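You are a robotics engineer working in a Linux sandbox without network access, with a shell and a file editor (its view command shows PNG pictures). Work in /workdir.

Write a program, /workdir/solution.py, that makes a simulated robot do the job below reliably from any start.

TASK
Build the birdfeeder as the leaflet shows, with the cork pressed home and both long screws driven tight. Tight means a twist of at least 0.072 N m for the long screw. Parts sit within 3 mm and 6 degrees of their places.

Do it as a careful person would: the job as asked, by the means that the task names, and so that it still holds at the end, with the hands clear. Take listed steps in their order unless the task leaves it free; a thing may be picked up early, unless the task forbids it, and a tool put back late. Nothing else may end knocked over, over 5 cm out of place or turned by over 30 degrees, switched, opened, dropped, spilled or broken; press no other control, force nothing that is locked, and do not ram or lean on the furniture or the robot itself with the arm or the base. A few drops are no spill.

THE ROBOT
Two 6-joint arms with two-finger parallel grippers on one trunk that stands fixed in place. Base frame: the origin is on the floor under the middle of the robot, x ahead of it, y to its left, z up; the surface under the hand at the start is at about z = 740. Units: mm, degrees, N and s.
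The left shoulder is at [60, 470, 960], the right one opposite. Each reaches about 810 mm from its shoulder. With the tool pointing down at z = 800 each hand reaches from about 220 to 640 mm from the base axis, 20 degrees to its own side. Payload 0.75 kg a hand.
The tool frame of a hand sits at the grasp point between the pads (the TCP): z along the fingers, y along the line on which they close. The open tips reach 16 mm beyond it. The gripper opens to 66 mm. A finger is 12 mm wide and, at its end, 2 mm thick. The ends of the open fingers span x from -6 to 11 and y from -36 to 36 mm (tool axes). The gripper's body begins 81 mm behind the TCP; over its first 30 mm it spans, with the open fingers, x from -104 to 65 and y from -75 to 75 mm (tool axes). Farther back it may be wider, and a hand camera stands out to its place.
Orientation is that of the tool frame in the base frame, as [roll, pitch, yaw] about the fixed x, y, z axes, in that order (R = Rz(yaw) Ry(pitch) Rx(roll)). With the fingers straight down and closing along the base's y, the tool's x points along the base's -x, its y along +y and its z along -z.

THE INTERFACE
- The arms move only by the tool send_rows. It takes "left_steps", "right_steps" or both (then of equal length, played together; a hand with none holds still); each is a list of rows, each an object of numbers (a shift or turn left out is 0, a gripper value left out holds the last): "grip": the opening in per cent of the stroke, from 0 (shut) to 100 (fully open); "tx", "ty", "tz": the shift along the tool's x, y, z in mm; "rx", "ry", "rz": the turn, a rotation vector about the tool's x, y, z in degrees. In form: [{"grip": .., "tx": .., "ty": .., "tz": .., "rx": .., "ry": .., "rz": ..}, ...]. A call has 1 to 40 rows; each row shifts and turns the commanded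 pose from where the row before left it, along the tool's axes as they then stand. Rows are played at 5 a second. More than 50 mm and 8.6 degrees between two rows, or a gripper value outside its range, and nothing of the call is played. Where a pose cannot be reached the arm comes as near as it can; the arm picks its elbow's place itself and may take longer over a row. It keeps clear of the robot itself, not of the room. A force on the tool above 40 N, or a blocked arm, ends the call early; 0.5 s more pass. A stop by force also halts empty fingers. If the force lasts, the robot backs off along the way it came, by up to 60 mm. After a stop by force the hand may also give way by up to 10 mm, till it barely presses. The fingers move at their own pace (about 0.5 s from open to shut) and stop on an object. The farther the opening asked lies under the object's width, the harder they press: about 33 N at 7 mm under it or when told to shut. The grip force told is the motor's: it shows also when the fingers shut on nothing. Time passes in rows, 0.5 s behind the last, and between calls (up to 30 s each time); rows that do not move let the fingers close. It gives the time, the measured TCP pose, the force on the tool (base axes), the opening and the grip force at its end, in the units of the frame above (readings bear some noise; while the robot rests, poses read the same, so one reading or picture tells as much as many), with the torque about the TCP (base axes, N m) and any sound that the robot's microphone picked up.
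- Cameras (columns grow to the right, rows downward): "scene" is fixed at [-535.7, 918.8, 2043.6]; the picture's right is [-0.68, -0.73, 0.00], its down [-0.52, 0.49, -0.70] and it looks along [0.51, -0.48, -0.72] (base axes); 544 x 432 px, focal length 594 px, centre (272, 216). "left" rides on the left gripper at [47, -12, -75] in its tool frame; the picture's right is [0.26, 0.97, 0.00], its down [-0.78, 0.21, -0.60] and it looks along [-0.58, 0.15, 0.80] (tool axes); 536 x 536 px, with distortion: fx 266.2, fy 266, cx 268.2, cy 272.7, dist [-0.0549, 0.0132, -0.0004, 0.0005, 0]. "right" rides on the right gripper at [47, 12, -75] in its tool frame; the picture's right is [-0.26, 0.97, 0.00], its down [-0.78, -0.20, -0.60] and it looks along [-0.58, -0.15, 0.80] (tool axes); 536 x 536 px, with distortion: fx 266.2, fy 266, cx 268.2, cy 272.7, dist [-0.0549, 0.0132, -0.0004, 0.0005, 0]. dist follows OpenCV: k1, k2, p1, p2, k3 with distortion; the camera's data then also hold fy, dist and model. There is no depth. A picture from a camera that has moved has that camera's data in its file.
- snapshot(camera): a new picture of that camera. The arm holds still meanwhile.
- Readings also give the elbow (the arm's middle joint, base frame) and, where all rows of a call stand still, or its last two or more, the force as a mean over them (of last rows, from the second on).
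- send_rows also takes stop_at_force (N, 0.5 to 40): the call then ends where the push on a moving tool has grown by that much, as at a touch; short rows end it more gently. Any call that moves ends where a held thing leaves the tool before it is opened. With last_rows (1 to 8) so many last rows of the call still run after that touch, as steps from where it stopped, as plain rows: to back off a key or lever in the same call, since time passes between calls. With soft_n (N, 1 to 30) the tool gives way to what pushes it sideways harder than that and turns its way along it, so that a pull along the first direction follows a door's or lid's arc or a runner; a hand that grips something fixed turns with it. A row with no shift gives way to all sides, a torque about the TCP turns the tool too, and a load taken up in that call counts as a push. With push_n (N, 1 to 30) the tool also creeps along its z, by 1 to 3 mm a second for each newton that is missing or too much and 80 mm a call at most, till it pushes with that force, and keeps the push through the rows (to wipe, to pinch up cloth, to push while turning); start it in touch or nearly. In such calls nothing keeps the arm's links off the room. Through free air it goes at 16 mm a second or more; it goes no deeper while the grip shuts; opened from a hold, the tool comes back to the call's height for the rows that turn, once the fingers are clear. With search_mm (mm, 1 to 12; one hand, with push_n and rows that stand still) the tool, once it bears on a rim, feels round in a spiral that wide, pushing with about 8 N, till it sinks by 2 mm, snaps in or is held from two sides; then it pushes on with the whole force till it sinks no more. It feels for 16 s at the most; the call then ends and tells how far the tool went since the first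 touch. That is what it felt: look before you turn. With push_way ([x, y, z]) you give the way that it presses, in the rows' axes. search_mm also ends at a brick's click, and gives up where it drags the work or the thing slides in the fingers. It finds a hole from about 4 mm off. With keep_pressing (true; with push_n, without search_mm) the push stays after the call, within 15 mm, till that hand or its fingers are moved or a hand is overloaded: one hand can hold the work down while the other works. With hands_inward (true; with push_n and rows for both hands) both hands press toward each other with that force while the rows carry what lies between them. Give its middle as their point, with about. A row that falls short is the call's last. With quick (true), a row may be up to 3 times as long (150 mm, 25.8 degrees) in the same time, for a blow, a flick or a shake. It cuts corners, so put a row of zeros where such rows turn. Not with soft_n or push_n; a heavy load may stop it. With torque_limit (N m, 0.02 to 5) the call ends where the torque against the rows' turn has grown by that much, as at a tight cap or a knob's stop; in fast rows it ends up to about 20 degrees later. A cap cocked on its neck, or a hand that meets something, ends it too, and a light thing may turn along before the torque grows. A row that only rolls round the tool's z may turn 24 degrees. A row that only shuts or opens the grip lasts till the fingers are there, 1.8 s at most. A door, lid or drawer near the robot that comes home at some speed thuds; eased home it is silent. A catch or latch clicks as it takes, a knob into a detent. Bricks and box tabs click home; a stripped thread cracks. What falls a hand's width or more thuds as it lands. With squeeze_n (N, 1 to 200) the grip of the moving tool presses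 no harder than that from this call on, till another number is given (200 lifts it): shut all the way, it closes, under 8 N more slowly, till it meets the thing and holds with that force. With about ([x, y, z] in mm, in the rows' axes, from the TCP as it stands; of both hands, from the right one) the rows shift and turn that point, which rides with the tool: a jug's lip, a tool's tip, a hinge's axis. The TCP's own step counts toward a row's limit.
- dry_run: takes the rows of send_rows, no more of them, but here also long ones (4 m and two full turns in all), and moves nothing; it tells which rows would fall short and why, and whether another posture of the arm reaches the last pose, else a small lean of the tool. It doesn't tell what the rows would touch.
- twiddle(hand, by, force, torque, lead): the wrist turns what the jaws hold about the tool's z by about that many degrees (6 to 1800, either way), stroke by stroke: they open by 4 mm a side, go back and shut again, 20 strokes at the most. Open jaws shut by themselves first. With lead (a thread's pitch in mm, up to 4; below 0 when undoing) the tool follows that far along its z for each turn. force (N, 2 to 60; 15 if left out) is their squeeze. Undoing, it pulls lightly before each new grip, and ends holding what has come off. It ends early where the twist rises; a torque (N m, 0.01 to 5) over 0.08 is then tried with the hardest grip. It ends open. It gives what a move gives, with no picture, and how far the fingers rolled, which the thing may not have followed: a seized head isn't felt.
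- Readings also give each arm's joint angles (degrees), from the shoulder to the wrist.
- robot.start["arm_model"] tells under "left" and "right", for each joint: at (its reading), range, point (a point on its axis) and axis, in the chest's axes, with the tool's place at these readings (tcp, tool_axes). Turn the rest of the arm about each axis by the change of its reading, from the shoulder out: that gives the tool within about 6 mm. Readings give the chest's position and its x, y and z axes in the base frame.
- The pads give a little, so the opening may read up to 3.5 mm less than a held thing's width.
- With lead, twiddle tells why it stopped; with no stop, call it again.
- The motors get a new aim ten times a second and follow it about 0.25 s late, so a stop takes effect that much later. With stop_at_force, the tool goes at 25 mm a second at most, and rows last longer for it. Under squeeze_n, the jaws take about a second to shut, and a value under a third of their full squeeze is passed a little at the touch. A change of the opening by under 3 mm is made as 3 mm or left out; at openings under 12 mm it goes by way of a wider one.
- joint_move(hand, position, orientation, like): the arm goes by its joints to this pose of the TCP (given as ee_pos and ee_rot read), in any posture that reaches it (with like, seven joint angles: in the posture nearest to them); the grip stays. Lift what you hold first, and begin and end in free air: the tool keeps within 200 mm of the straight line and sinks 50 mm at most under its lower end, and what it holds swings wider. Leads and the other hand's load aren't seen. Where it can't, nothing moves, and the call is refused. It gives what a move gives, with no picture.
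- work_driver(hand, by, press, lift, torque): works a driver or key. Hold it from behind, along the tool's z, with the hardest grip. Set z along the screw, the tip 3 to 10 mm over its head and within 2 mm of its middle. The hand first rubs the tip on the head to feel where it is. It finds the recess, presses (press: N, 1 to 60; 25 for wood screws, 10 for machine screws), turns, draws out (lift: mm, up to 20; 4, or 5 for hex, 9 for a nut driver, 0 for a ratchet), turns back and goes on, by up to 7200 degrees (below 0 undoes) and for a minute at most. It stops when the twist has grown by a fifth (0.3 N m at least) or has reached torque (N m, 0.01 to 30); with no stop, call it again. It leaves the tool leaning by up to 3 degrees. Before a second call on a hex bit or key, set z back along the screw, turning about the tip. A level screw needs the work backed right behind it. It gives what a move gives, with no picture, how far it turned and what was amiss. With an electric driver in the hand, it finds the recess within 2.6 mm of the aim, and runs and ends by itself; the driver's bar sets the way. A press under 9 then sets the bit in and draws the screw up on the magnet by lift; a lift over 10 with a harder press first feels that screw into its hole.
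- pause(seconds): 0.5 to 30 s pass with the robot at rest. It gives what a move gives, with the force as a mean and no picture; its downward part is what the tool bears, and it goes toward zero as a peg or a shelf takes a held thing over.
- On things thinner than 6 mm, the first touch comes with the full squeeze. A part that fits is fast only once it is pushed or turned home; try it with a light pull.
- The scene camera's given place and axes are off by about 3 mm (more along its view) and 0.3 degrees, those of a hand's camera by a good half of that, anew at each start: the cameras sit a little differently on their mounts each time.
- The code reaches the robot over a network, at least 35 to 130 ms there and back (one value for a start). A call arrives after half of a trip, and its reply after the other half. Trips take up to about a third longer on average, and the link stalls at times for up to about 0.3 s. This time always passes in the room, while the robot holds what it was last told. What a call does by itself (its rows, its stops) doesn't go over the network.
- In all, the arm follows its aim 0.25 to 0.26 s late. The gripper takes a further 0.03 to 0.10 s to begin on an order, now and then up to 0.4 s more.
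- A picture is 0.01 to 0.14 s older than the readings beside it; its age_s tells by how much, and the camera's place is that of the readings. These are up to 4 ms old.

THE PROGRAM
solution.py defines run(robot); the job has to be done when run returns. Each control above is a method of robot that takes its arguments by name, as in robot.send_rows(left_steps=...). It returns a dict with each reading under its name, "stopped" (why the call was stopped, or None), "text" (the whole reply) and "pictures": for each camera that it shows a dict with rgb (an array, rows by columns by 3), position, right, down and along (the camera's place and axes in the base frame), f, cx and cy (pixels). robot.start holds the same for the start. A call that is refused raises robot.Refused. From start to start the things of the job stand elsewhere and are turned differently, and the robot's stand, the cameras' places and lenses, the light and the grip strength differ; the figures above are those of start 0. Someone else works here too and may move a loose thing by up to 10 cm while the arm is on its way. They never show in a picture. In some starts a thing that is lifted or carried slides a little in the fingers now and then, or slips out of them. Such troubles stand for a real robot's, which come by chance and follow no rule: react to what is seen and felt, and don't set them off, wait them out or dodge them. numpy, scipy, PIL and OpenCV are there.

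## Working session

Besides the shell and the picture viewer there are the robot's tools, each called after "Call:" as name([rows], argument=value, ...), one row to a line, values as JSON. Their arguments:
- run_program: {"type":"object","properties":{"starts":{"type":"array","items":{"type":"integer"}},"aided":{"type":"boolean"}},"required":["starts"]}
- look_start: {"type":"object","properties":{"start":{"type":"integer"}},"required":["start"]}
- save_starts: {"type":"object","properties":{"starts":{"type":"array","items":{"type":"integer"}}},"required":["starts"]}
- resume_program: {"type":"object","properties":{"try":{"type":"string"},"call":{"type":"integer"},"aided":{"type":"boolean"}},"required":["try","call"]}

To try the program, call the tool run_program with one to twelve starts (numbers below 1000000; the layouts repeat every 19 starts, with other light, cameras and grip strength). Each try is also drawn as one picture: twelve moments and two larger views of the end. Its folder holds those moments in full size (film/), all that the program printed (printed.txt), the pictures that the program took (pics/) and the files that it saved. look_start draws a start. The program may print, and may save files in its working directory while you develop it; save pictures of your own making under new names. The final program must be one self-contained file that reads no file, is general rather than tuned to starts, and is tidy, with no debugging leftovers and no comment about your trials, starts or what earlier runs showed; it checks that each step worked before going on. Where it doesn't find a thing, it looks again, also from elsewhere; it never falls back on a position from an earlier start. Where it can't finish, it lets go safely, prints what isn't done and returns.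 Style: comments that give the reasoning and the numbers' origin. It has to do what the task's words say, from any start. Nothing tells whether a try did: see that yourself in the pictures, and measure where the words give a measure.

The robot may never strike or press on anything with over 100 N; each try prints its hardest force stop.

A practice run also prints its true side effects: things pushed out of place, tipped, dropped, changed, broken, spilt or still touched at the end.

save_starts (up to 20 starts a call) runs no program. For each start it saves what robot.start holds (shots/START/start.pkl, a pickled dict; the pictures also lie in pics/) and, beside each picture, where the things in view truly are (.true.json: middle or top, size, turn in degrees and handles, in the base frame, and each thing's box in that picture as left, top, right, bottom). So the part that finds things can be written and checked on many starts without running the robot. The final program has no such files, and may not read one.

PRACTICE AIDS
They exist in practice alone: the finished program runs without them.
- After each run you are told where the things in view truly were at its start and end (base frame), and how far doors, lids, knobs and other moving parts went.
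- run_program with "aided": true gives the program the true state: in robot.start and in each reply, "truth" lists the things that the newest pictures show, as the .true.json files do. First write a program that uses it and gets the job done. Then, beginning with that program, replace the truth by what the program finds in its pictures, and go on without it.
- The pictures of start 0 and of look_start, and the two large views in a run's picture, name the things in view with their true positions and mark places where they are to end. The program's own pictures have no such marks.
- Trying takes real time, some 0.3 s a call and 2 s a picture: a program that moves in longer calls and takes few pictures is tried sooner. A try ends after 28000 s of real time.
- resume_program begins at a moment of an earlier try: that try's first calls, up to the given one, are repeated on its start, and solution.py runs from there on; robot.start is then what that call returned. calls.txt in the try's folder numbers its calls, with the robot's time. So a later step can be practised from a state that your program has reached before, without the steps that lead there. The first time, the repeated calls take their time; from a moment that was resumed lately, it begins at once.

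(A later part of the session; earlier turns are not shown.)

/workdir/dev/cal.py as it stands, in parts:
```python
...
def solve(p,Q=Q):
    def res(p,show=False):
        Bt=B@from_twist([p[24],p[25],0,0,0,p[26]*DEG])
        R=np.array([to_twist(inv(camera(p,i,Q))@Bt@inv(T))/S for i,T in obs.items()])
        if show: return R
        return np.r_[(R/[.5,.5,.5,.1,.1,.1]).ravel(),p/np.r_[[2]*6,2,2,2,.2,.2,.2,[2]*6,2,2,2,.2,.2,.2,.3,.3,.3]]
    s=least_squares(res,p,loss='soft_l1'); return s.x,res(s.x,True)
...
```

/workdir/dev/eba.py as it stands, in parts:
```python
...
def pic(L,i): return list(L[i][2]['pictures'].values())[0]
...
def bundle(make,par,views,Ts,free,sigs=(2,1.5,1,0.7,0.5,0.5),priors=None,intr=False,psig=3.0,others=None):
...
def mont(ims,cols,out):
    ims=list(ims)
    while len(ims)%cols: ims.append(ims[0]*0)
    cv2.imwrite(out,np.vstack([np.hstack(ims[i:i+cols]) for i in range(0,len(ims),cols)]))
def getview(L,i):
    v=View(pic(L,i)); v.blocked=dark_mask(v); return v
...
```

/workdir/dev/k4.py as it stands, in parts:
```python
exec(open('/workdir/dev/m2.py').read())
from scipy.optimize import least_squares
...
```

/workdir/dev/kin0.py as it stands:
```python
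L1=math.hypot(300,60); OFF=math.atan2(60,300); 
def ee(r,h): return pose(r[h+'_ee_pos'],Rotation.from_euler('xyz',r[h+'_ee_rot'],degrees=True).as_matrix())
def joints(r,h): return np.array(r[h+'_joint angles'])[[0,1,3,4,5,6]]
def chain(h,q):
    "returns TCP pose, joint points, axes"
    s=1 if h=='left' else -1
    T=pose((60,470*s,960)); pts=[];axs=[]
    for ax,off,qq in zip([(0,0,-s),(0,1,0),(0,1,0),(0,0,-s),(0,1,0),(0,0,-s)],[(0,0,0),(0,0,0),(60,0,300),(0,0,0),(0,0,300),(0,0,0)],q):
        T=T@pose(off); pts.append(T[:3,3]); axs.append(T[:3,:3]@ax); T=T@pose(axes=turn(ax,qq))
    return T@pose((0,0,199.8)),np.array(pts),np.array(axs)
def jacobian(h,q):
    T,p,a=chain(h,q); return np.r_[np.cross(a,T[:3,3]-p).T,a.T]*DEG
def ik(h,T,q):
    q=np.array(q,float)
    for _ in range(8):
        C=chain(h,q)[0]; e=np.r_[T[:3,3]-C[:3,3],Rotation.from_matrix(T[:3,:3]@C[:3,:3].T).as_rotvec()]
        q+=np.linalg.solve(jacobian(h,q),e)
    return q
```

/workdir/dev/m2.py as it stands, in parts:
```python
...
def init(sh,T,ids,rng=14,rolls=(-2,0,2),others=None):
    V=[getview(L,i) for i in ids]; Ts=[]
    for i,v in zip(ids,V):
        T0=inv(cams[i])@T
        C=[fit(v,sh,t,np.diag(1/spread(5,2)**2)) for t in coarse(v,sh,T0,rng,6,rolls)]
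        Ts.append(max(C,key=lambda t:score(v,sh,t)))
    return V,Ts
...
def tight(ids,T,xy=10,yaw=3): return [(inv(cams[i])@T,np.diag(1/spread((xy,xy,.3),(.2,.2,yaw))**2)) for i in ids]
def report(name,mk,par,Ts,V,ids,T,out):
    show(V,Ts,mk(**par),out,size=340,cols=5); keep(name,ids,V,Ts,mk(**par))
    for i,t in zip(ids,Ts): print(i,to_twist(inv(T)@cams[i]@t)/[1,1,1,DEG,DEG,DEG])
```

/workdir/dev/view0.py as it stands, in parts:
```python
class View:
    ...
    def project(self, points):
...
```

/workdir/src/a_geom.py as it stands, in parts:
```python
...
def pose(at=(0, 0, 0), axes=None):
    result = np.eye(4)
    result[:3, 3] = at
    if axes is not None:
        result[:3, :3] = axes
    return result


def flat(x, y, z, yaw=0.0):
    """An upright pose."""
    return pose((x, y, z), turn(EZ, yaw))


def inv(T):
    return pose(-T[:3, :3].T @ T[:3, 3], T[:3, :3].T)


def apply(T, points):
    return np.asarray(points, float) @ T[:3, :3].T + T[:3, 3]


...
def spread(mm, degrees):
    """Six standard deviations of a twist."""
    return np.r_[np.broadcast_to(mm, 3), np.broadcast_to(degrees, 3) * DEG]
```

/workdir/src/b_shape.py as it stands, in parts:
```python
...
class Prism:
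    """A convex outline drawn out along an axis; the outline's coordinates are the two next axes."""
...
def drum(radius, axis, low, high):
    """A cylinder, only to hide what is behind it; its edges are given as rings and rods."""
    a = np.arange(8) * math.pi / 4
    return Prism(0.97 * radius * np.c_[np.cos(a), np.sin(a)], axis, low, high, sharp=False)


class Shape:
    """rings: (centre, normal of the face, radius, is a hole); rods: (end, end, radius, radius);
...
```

View /workdir/tmp/b.png

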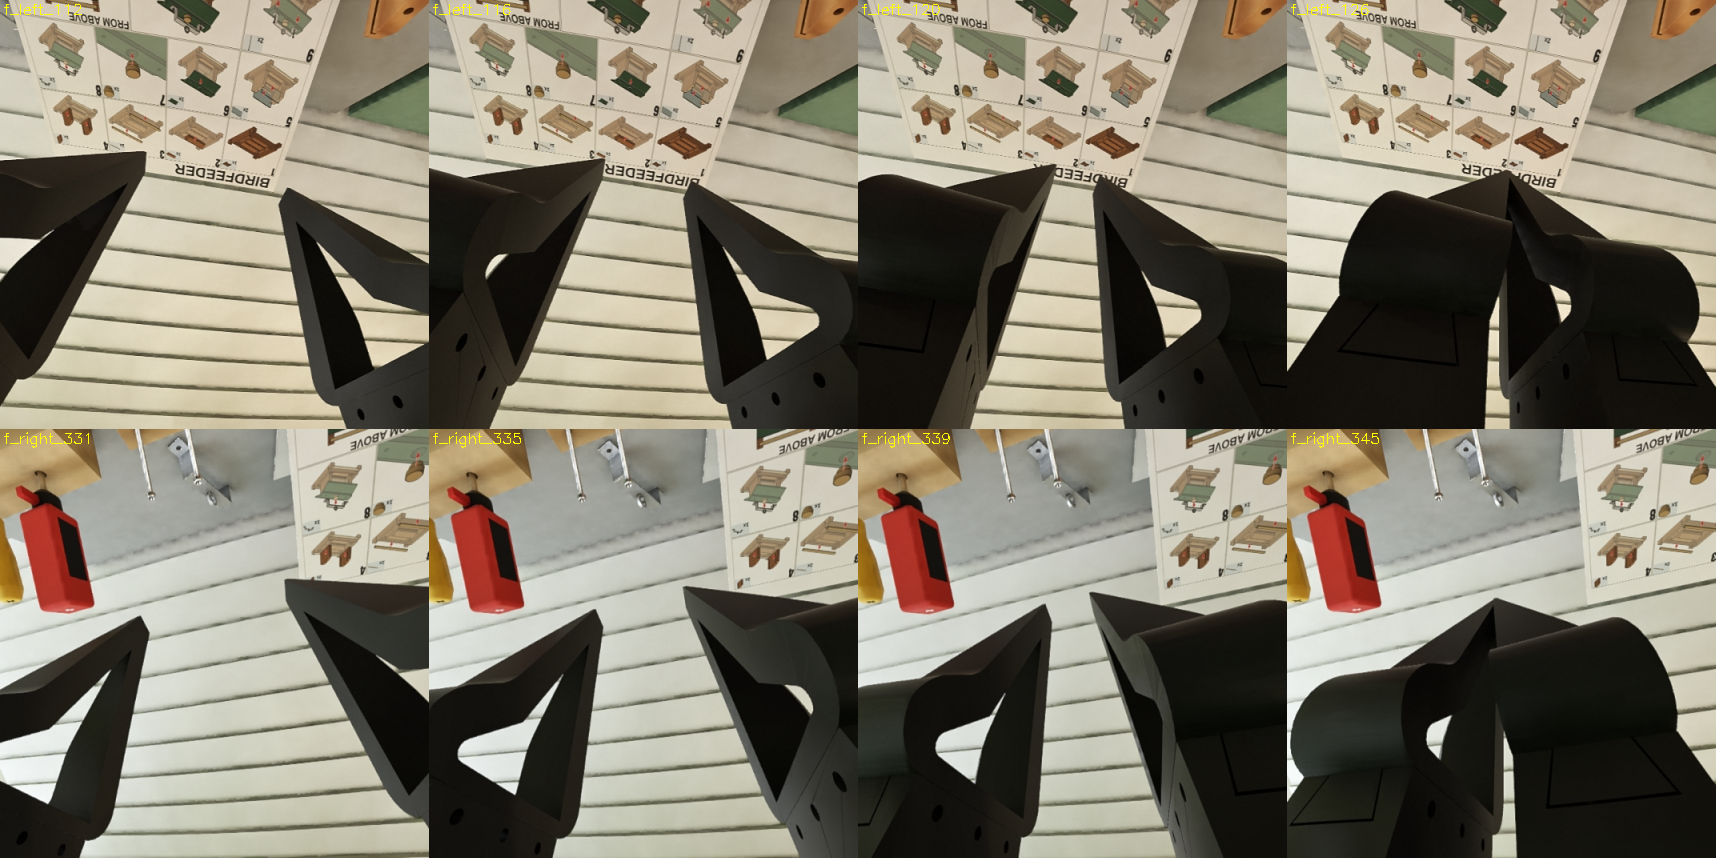

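```bash
cd /workdir && export OMP_NUM_THREADS=1 OPENBLAS_NUM_THREADS=1 && cat > dev/fing.py <<'EOF'
exec(open('/workdir/dev/eba.py').read()); exec(open('/workdir/dev/kin0.py').read())
from scipy.spatial import ConvexHull
D=[]
for c,run in enumerate(('005_start6','005_start9')):
    L=pickle.load(open(f'runs/{run}/log.pkl','rb'))
    for i,(n,k,r) in enumerate(L):
        if n=='send_rows' and any('grip' in s for v in k.values() if isinstance(v,list) for s in v) and L[i+1][0]=='snapshot':
            h='left' if 'left_steps' in k else 'right'; v=View(pic(L,i+1))
            g=v.image; d=((g.max(2)<95)&(g.max(2)-g.min(2)<25)).astype(np.uint8); d[:180]=0
            d=cv2.morphologyEx(d,cv2.MORPH_OPEN,np.ones((5,5)))
            D.append((2*c+(h=='right'),r[h+'_grip_width'],inv(ee(r,h))@v.given,v,d[::2,::2]>0))
def hulls(p):
    x0,x1,zt,t1, kx,kz,kr,ki,ko, bx,bz,bi,bo, mx,mz,mo, cx,cz=p[:18]
    a=np.linspace(-.6,1.6,5)
    K=[(kx+kr*math.cos(u),t,kz+kr*math.sin(u)) for u in a for t in(ki,ko)]
    return [np.array([(x,t,zt) for x in(x0,x1) for t in(0,t1)]+[(bx,t,bz) for t in(bi,bo)]+[(mx,t,mz) for t in(ki,mo)]),
            np.array(K+[(bx,t,bz) for t in(bi,bo)]+[(x,t,cz) for x in(cx,bx+8) for t in(ki,ko)])]
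def render(p,d):
    c,w,M,v,m=d; im=np.zeros((268,268),np.uint8); Mi=inv(pose(p[18+3*c:21+3*c])@M)
    for s in(-1,1):
        for P in hulls(p):
            P=apply(Mi,P*[1,s,1]+[0,s*w/2,0]); q=P[:,:2]/np.maximum(P[:,2:],3)
            H=cv2.convexHull(q.astype(np.float32))[:,0]; t=np.linspace(0,1,5,endpoint=False)[:,None,None]
            H=(H*(1-t)+np.roll(H,-1,0)*t).transpose(1,0,2).reshape(-1,2)
            cv2.fillPoly(im,[np.rint(v.project(np.c_[H,np.ones(len(H))]*10)/2*16).astype(np.int32)],1,8,4)
    return im>0
def cost(p):
    t=0
    for d in D:
        r=render(p,d); t+=(d[4]&~r).sum()+0.25*(r&~d[4]).sum()
    m=p[18:].reshape(-1,3); return t/len(D)+2*(m**2).sum()+60*(m.mean(0)**2).sum()+200*(p[2]-16)**2
p=np.r_[-1,11,16,2, 16,-42,9,3,25, -35,-62,5,25, 18,-30,20, 15,-75,np.zeros(12)]
best=cost(p); t0=time.time()
for step in (2,2,1,1,1,.5,.5,.5,.25,.25):
    for k in range(len(p)):
        for s in(step,-step):
            for _ in range(5):
                q=p.copy(); q[k]+=s; c=cost(q)
                if c<best: p,best=q,c
                else: break
print(best,p,time.time()-t0)
ims=[]
for d in D[::3]:
    im=cv2.resize(d[3].rgb[:,:,::-1],(268,268)); r=render(p,d).astype(np.uint8); im[(r-cv2.erode(r,np.ones((3,3))))>0]=(0,255,0); ims.append(im)
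mont(ims,6,'tmp/a.png')
EOF
python dev/fing.py
```

```text
621.8229166666666 [ -1.     8.25  16.     0.25  19.   -51.     9.     6.75  25.75 -22.25 -52.5    5.5   41.5   20.   -37.25  22.    15.75 -74.5    0.    -0.5    0.75  -3.
   0.     1.     3.5    0.25  -0.75   0.25   1.25  -0.75] 9.662206172943115
```

View /workdir/tmp/a.png

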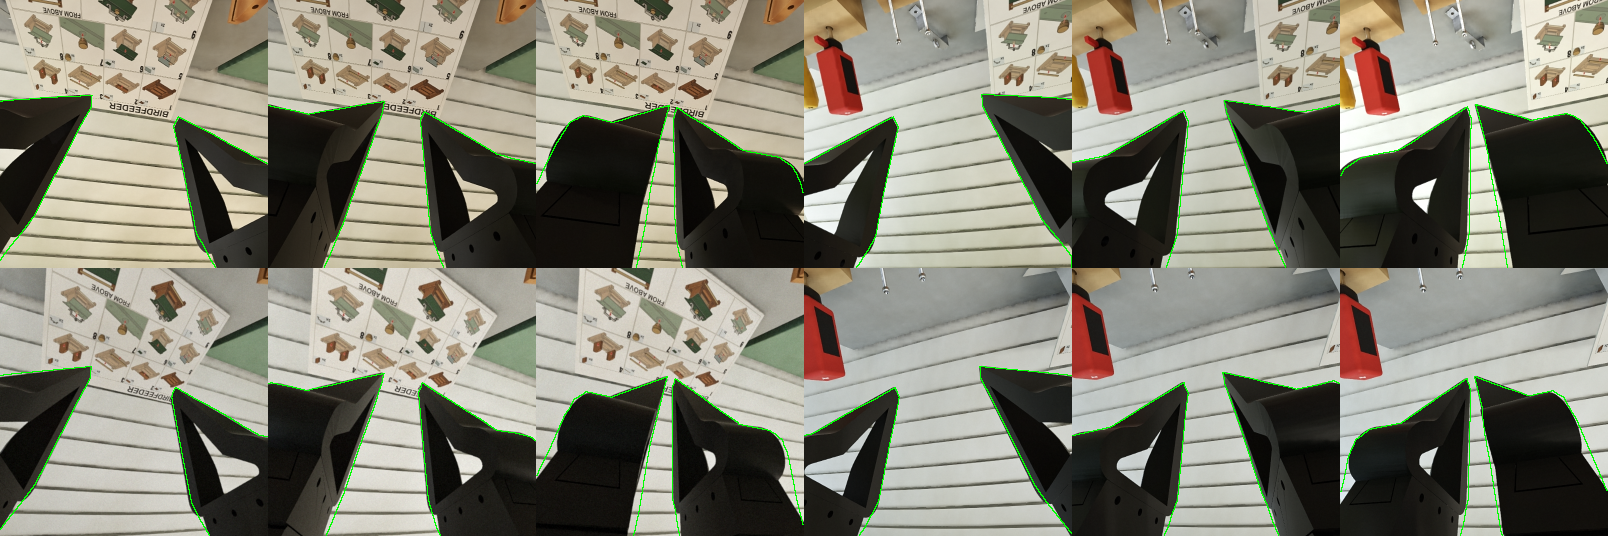

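```bash
cd /workdir && export OMP_NUM_THREADS=1 OPENBLAS_NUM_THREADS=1
cat > tmp/t.py <<'EOF'
exec(open('/workdir/dev/eba.py').read()); exec(open('/workdir/dev/kin0.py').read())
lay=pickle.load(open('tmp/lay.pkl','rb'))
for s in lay:
    for t in lay[s]:
        if t['name'] in('leaflet',): print(s,t)
print({t['name'] for s in lay for t in lay[s]})
def grav(h,q):
    T,p,a=chain(h,q)
    ms=[(0.8,(p[1]+p[2])/2,2),(0.6,(p[2]+p[4])/2,4),(0.9,apply(T,[0,0,-120]),6)]
    tau=np.zeros(6)
    for m,c,n in ms: tau[:n]+=(np.cross(c-p[:n],[0,0,-9.81*m/1000])*a[:n]).sum(1)
    return tau
for run in('005_start9','005_start6','006_start5'):
  L=pickle.load(open(f'runs/{run}/log.pkl','rb'))
  for h in('left','right'):
    D=[]; last=L[0][2]
    for i,(n,k,r) in enumerate(L):
        if n=='joint_move' and k['hand']==h:
            q=ik(h,ee(r,h),joints(r,h)); C=pose(k['position'],Rotation.from_euler('xyz',k['orientation'],degrees=True).as_matrix())
            r2=L[i+1][2] if L[i+1][0]=='pause' else r
            D.append(np.r_[ik(h,C,q)-q,q-joints(last,h),grav(h,q),ik(h,ee(r2,h),q)-q])
        if 'left_ee_pos' in r: last=r
    D=np.array(D); print(run,h,len(D))
    for j in range(6):
        d=D[abs(D[:,6+j])>2]; s=np.sign(d[:,6+j]); g=d[:,12+j]
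        A=np.c_[np.ones(len(d)),s,g,s*abs(g)]; c=np.linalg.solve(A.T@A+np.diag([1e-3,1e-3,.01,.01]),A.T@d[:,j])
        print('  ',j,len(d),c.round(3),'rms',(d[:,j]-A@c).std().round(3),'g',g.min().round(1),g.max().round(1),'creep',(d[:,18+j]*s).mean().round(3))
EOF
python tmp/t.py
```

```text
10 {'name': 'leaflet', 'centre': [768.0, 224.0, 873.0], 'size': [420.0, 193.0, 265.0], 'yaw': -99.0, 'tilt': 0, 'foot_top_z': [740.0, 1005.0], 'box': [21, 270, 329, 514]}
{'electric cross screwdriver', 'leaflet', 'seed wedge', 'feeder gable', 'cross screwdriver', 'green feeder roof', 'feeder hanger', 'filler cork', 'long screw', 'clear pane', 'feeder base', 'feeder perch'}
005_start9 left 39
   0 37 [-0.01  0.18  0.    0.  ] rms 0.121 g 0.0 0.0 creep 0.007
   1 35 [-0.06  0.2  -0.16  0.09] rms 0.11 g 1.8 7.7 creep 0.077
   2 39 [-0.07  0.79 -0.13 -0.05] rms 0.158 g 3.2 3.7 creep 0.136
   3 37 [ 0.01  0.21 -0.77  0.15] rms 0.136 g -0.4 0.5 creep 0.075
   4 36 [ 0.01  0.21 -1.11 -0.13] rms 0.177 g -0.1 0.3 creep 0.087
   5 39 [0.03 0.5  0.   0.  ] rms 0.156 g -0.0 0.0 creep 0.079Traceback (most recent call last):
  File "/workdir/tmp/t.py", line 20, in <module>
    r2=L[i+1][2] if L[i+1][0]=='pause' else r
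                    ~^^^^^
IndexError: list index out of range
```

```bash
cd /workdir && export OMP_NUM_THREADS=1 OPENBLAS_NUM_THREADS=1 && cat >> dev/m2.py <<'EOF'
def mk_driver(W,r,Z0,Z1,P0,P1,Pw,Rn,Zn,Cl,Cw,Rs):
    c=W-r; k=W-r*.6
    P=[Prism([(W-.3,k),(k,W-.3),(-k,W-.3),(-W+.3,k),(-W+.3,-k),(-k,-W+.3),(k,-W+.3),(W-.3,-k)],2,Z0+.5,Z1-.5,False),drum(Rn,2,Zn,Z0),drum(3,2,50,Zn),box(-4.5,4.5,-24,0,79,90,False)]
    rods=[((s*c,t*c,Z0+r),(s*c,t*c,Z1-r),r,r) for s in(-1,1) for t in(-1,1)]+[((0,0,Zn),(0,0,Z0),Rn,Rn),((0,0,53),(0,0,72),Rs,Rs)]
    lines=[]
    for s in(-1,1):
        for z in(Z0+r,Z1-r): rods+=[((s*c,-c,z),(s*c,c,z),r,r),((-c,s*c,z),(c,s*c,z),r,r)]
        for t in(-1,1):
            lines+=[((s*W,t*Pw,P0),(s*W,t*Pw,P1),s*EX,s*EX),((s*W,-Pw,(P0,P1)[t>0]),(s*W,Pw,(P0,P1)[t>0]),s*EX,s*EX)]
            lines+=[((s*Cw,t*Cw,Z1),(s*Cw,t*Cl,Z1),EZ,EZ),((s*Cw,t*Cw,Z1),(s*Cl,t*Cw,Z1),EZ,EZ)]
    return Shape(P,[],rods,lines,step=2.5)
def mk_block(X0,X1,W,H,Rh=4,holes=(0,)): return Shape([box(X0,X1,-W,W,0,H)],[(np.array([x,0,H]),EZ,Rh,True) for x in holes],step=3)
def mk_sblock(X,W,H,Rs,Rh,Z0,Z1):
    return Shape([box(-X,X,-W,W,0,H)],[(np.array([x,0,Z1]),EZ,Rh,False) for x in(-25,25)],[r for x in(-25,25) for r in(((x,0,H+2),(x,0,Z0),Rs,Rs),((x,0,Z0),(x,0,Z1),Rh,Rh))],step=2)
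def mk_leaf(X,Y0,Y1,H,Z0): return Shape([Prism([(Y0,Z0),(Y0+2,Z0),(Y1+2,H),(Y1,H)],0,-X,X)],step=6)
EOF
cat > tmp/t.py <<'EOF'
exec(open('/workdir/dev/m2.py').read())
S=(3,3,2,2,1.5,1,.7,.5,.5)
par=dict(W=21,r=4,Z0=98,Z1=208,P0=114,P1=180,Pw=14,Rn=14,Zn=80,Cl=8,Cw=1.5,Rs=3); ids=[250,253,256,259,262,267,270,273,215,186]; T=flat(536,-281.5,758,-90)
V,Ts=init(mk_driver(**par),T,ids,10)
par,Ts=bundle(mk_driver,par,V,Ts,[k for k in par if k not in('Z1','Zn')],sigs=S,priors=[(inv(cams[i])@T,np.diag(1/spread((3,3,.3),1)**2)) for i in ids]); report('driver',mk_driver,par,Ts,V,ids,T,'tmp/1.png')
par=dict(X0=-45,X1=125,W=25,H=70); T=flat(536,-280.5,740,-90); ids=ids[:5]
V=V[:5];Ts=[inv(cams[i])@T for i in ids]
par,Ts=bundle(mk_block,par,V,Ts,list(par),sigs=(6,6,4,4)+S,priors=tight(ids,T,1,.3)); report('dblock',mk_block,par,Ts,V,ids,T,'tmp/2.png')
par=dict(X=47,W=21,H=60,Rs=2,Rh=4.5,Z0=134,Z1=138); ids=[235,238,241,244,218]; T=flat(536,-129,740,-90)
V,Ts=init(mk_sblock(**par),T,ids,10)
par,Ts=bundle(mk_sblock,par,V,Ts,list(par),sigs=S,priors=tight(ids,T,3,.3)); report('sblock',mk_sblock,par,Ts,V,ids,T,'tmp/3.png')
t=[t for r in L for t in r[2].get('truth',[]) if t['name']=='leaflet'][0]; print(t)
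T=flat(t['centre'][0],t['centre'][1]+3.5,740,t['yaw'])
par=dict(X=210,Y0=-96,Y1=20,H=265,Z0=0); ids=[70,73,116,93,56]
V=[getview(L,i) for i in ids]; Ts=[inv(cams[i])@T for i in ids]
par,Ts=bundle(mk_leaf,par,V,Ts,list(par),sigs=(12,12,8,8,6,6,4,4)+S,priors=tight(ids,T,.5,.3),psig=10); report('leaf',mk_leaf,par,Ts,V,ids,T,'tmp/4.png')
cv2.imwrite('tmp/a.png',np.vstack([cv2.imread(f'tmp/{k}.png') for k in(1,2,3,4)]))
EOF
python tmp/t.py
```

```text
wrms 0.1952167140850497 n 2034 meanw 0.6235919961151652 [266.2 266. ] [268.2 272.7] -0.0549
W=20.95(0.04), r=6.23(0.12), Z0=100.37(0.24), P0=114.21(0.20), P1=178.51(0.12), Pw=13.56(0.11), Rn=14.18(0.08), Cl=8.00(3.00), Cw=0.30(0.09), Rs=3.23(0.07)
250 [-6.99 -0.84  0.28 -0.64  1.46  1.02]
253 [-5.96 -1.94  0.14 -0.98  1.4   0.7 ]
256 [-5.19 -0.43 -0.28 -0.81  1.1  -0.01]
259 [-5.76 -1.1  -0.08 -0.74  1.43  1.66]
262 [-5.45  1.4   0.31  0.08  1.29  1.18]
267 [-4.21 -0.41  0.49 -0.81  1.24  1.02]
270 [-3.59  1.35  0.23 -0.31  0.9  -0.34]
273 [-4.89 -1.29 -0.07 -0.77  1.35  1.99]
215 [-3.12  0.12  0.5   0.8  -0.07 -0.97]
186 [-3.28  0.59  0.32  0.78 -0.22 -0.81]
wrms 0.2339669258092531 n 1179 meanw 0.13908810209655087 [266.2 266. ] [268.2 272.7] -0.0549
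X0=-50.22(0.32), X1=133.66(0.39), W=26.72(0.13), H=71.17(0.51)
250 [-0.3   2.39  0.01 -0.01 -0.02  0.3 ]
253 [-0.17 -0.98 -0.05 -0.01 -0.    0.11]
256 [-0.35 -2.24  0.   -0.   -0.03 -0.  ]
259 [0.2  1.19 0.02 0.01 0.01 0.05]
262 [ 0.38 -0.02 -0.02  0.    0.02 -0.05]
wrms 0.26378837597164323 n 2036 meanw 0.38136517393822544 [266.2 266. ] [268.2 272.7] -0.0549
X=45.97(0.04), W=20.44(0.03), H=62.23(0.13), Rs=1.29(0.02), Rh=4.06(0.05), Z0=134.00(3.00), Z1=137.46(0.14)
235 [-0.38  0.57  0.05  0.23  0.14  0.1 ]
238 [ 0.24  1.22  0.11  0.33 -0.28 -0.07]
241 [-1.87  1.35 -0.03  0.31 -0.1   0.03]
244 [-1.86 -0.13  0.04  0.03  0.11  0.16]
218 [-1.29  4.12 -0.32  0.12  0.19  0.13]
{'name': 'leaflet', 'centre': [717.0, 218.0, 873.0], 'size': [420.0, 193.0, 265.0], 'yaw': -98.0, 'tilt': 0, 'foot_top_z': [740.0, 1005.0]}
wrms 0.14647924847779942 n 880 meanw 0.47896622816434636 [266.2 266. ] [268.2 272.7] -0.0549
X=211.63(0.37), Y0=-93.41(0.64), Y1=55.23(1.08), H=261.20(0.28), Z0=4.34(0.36)
70 [-0.77 -0.15  0.1   0.   -0.06  0.28]
73 [-0.71 -0.31 -0.4   0.06 -0.11  0.43]
116 [ 0.13  0.28  0.36  0.02 -0.01  0.23]
93 [-0.34  0.39  0.39 -0.09  0.06  0.3 ]
56 [ 0.23 -0.2  -0.45  0.   -0.03  0.28]
```

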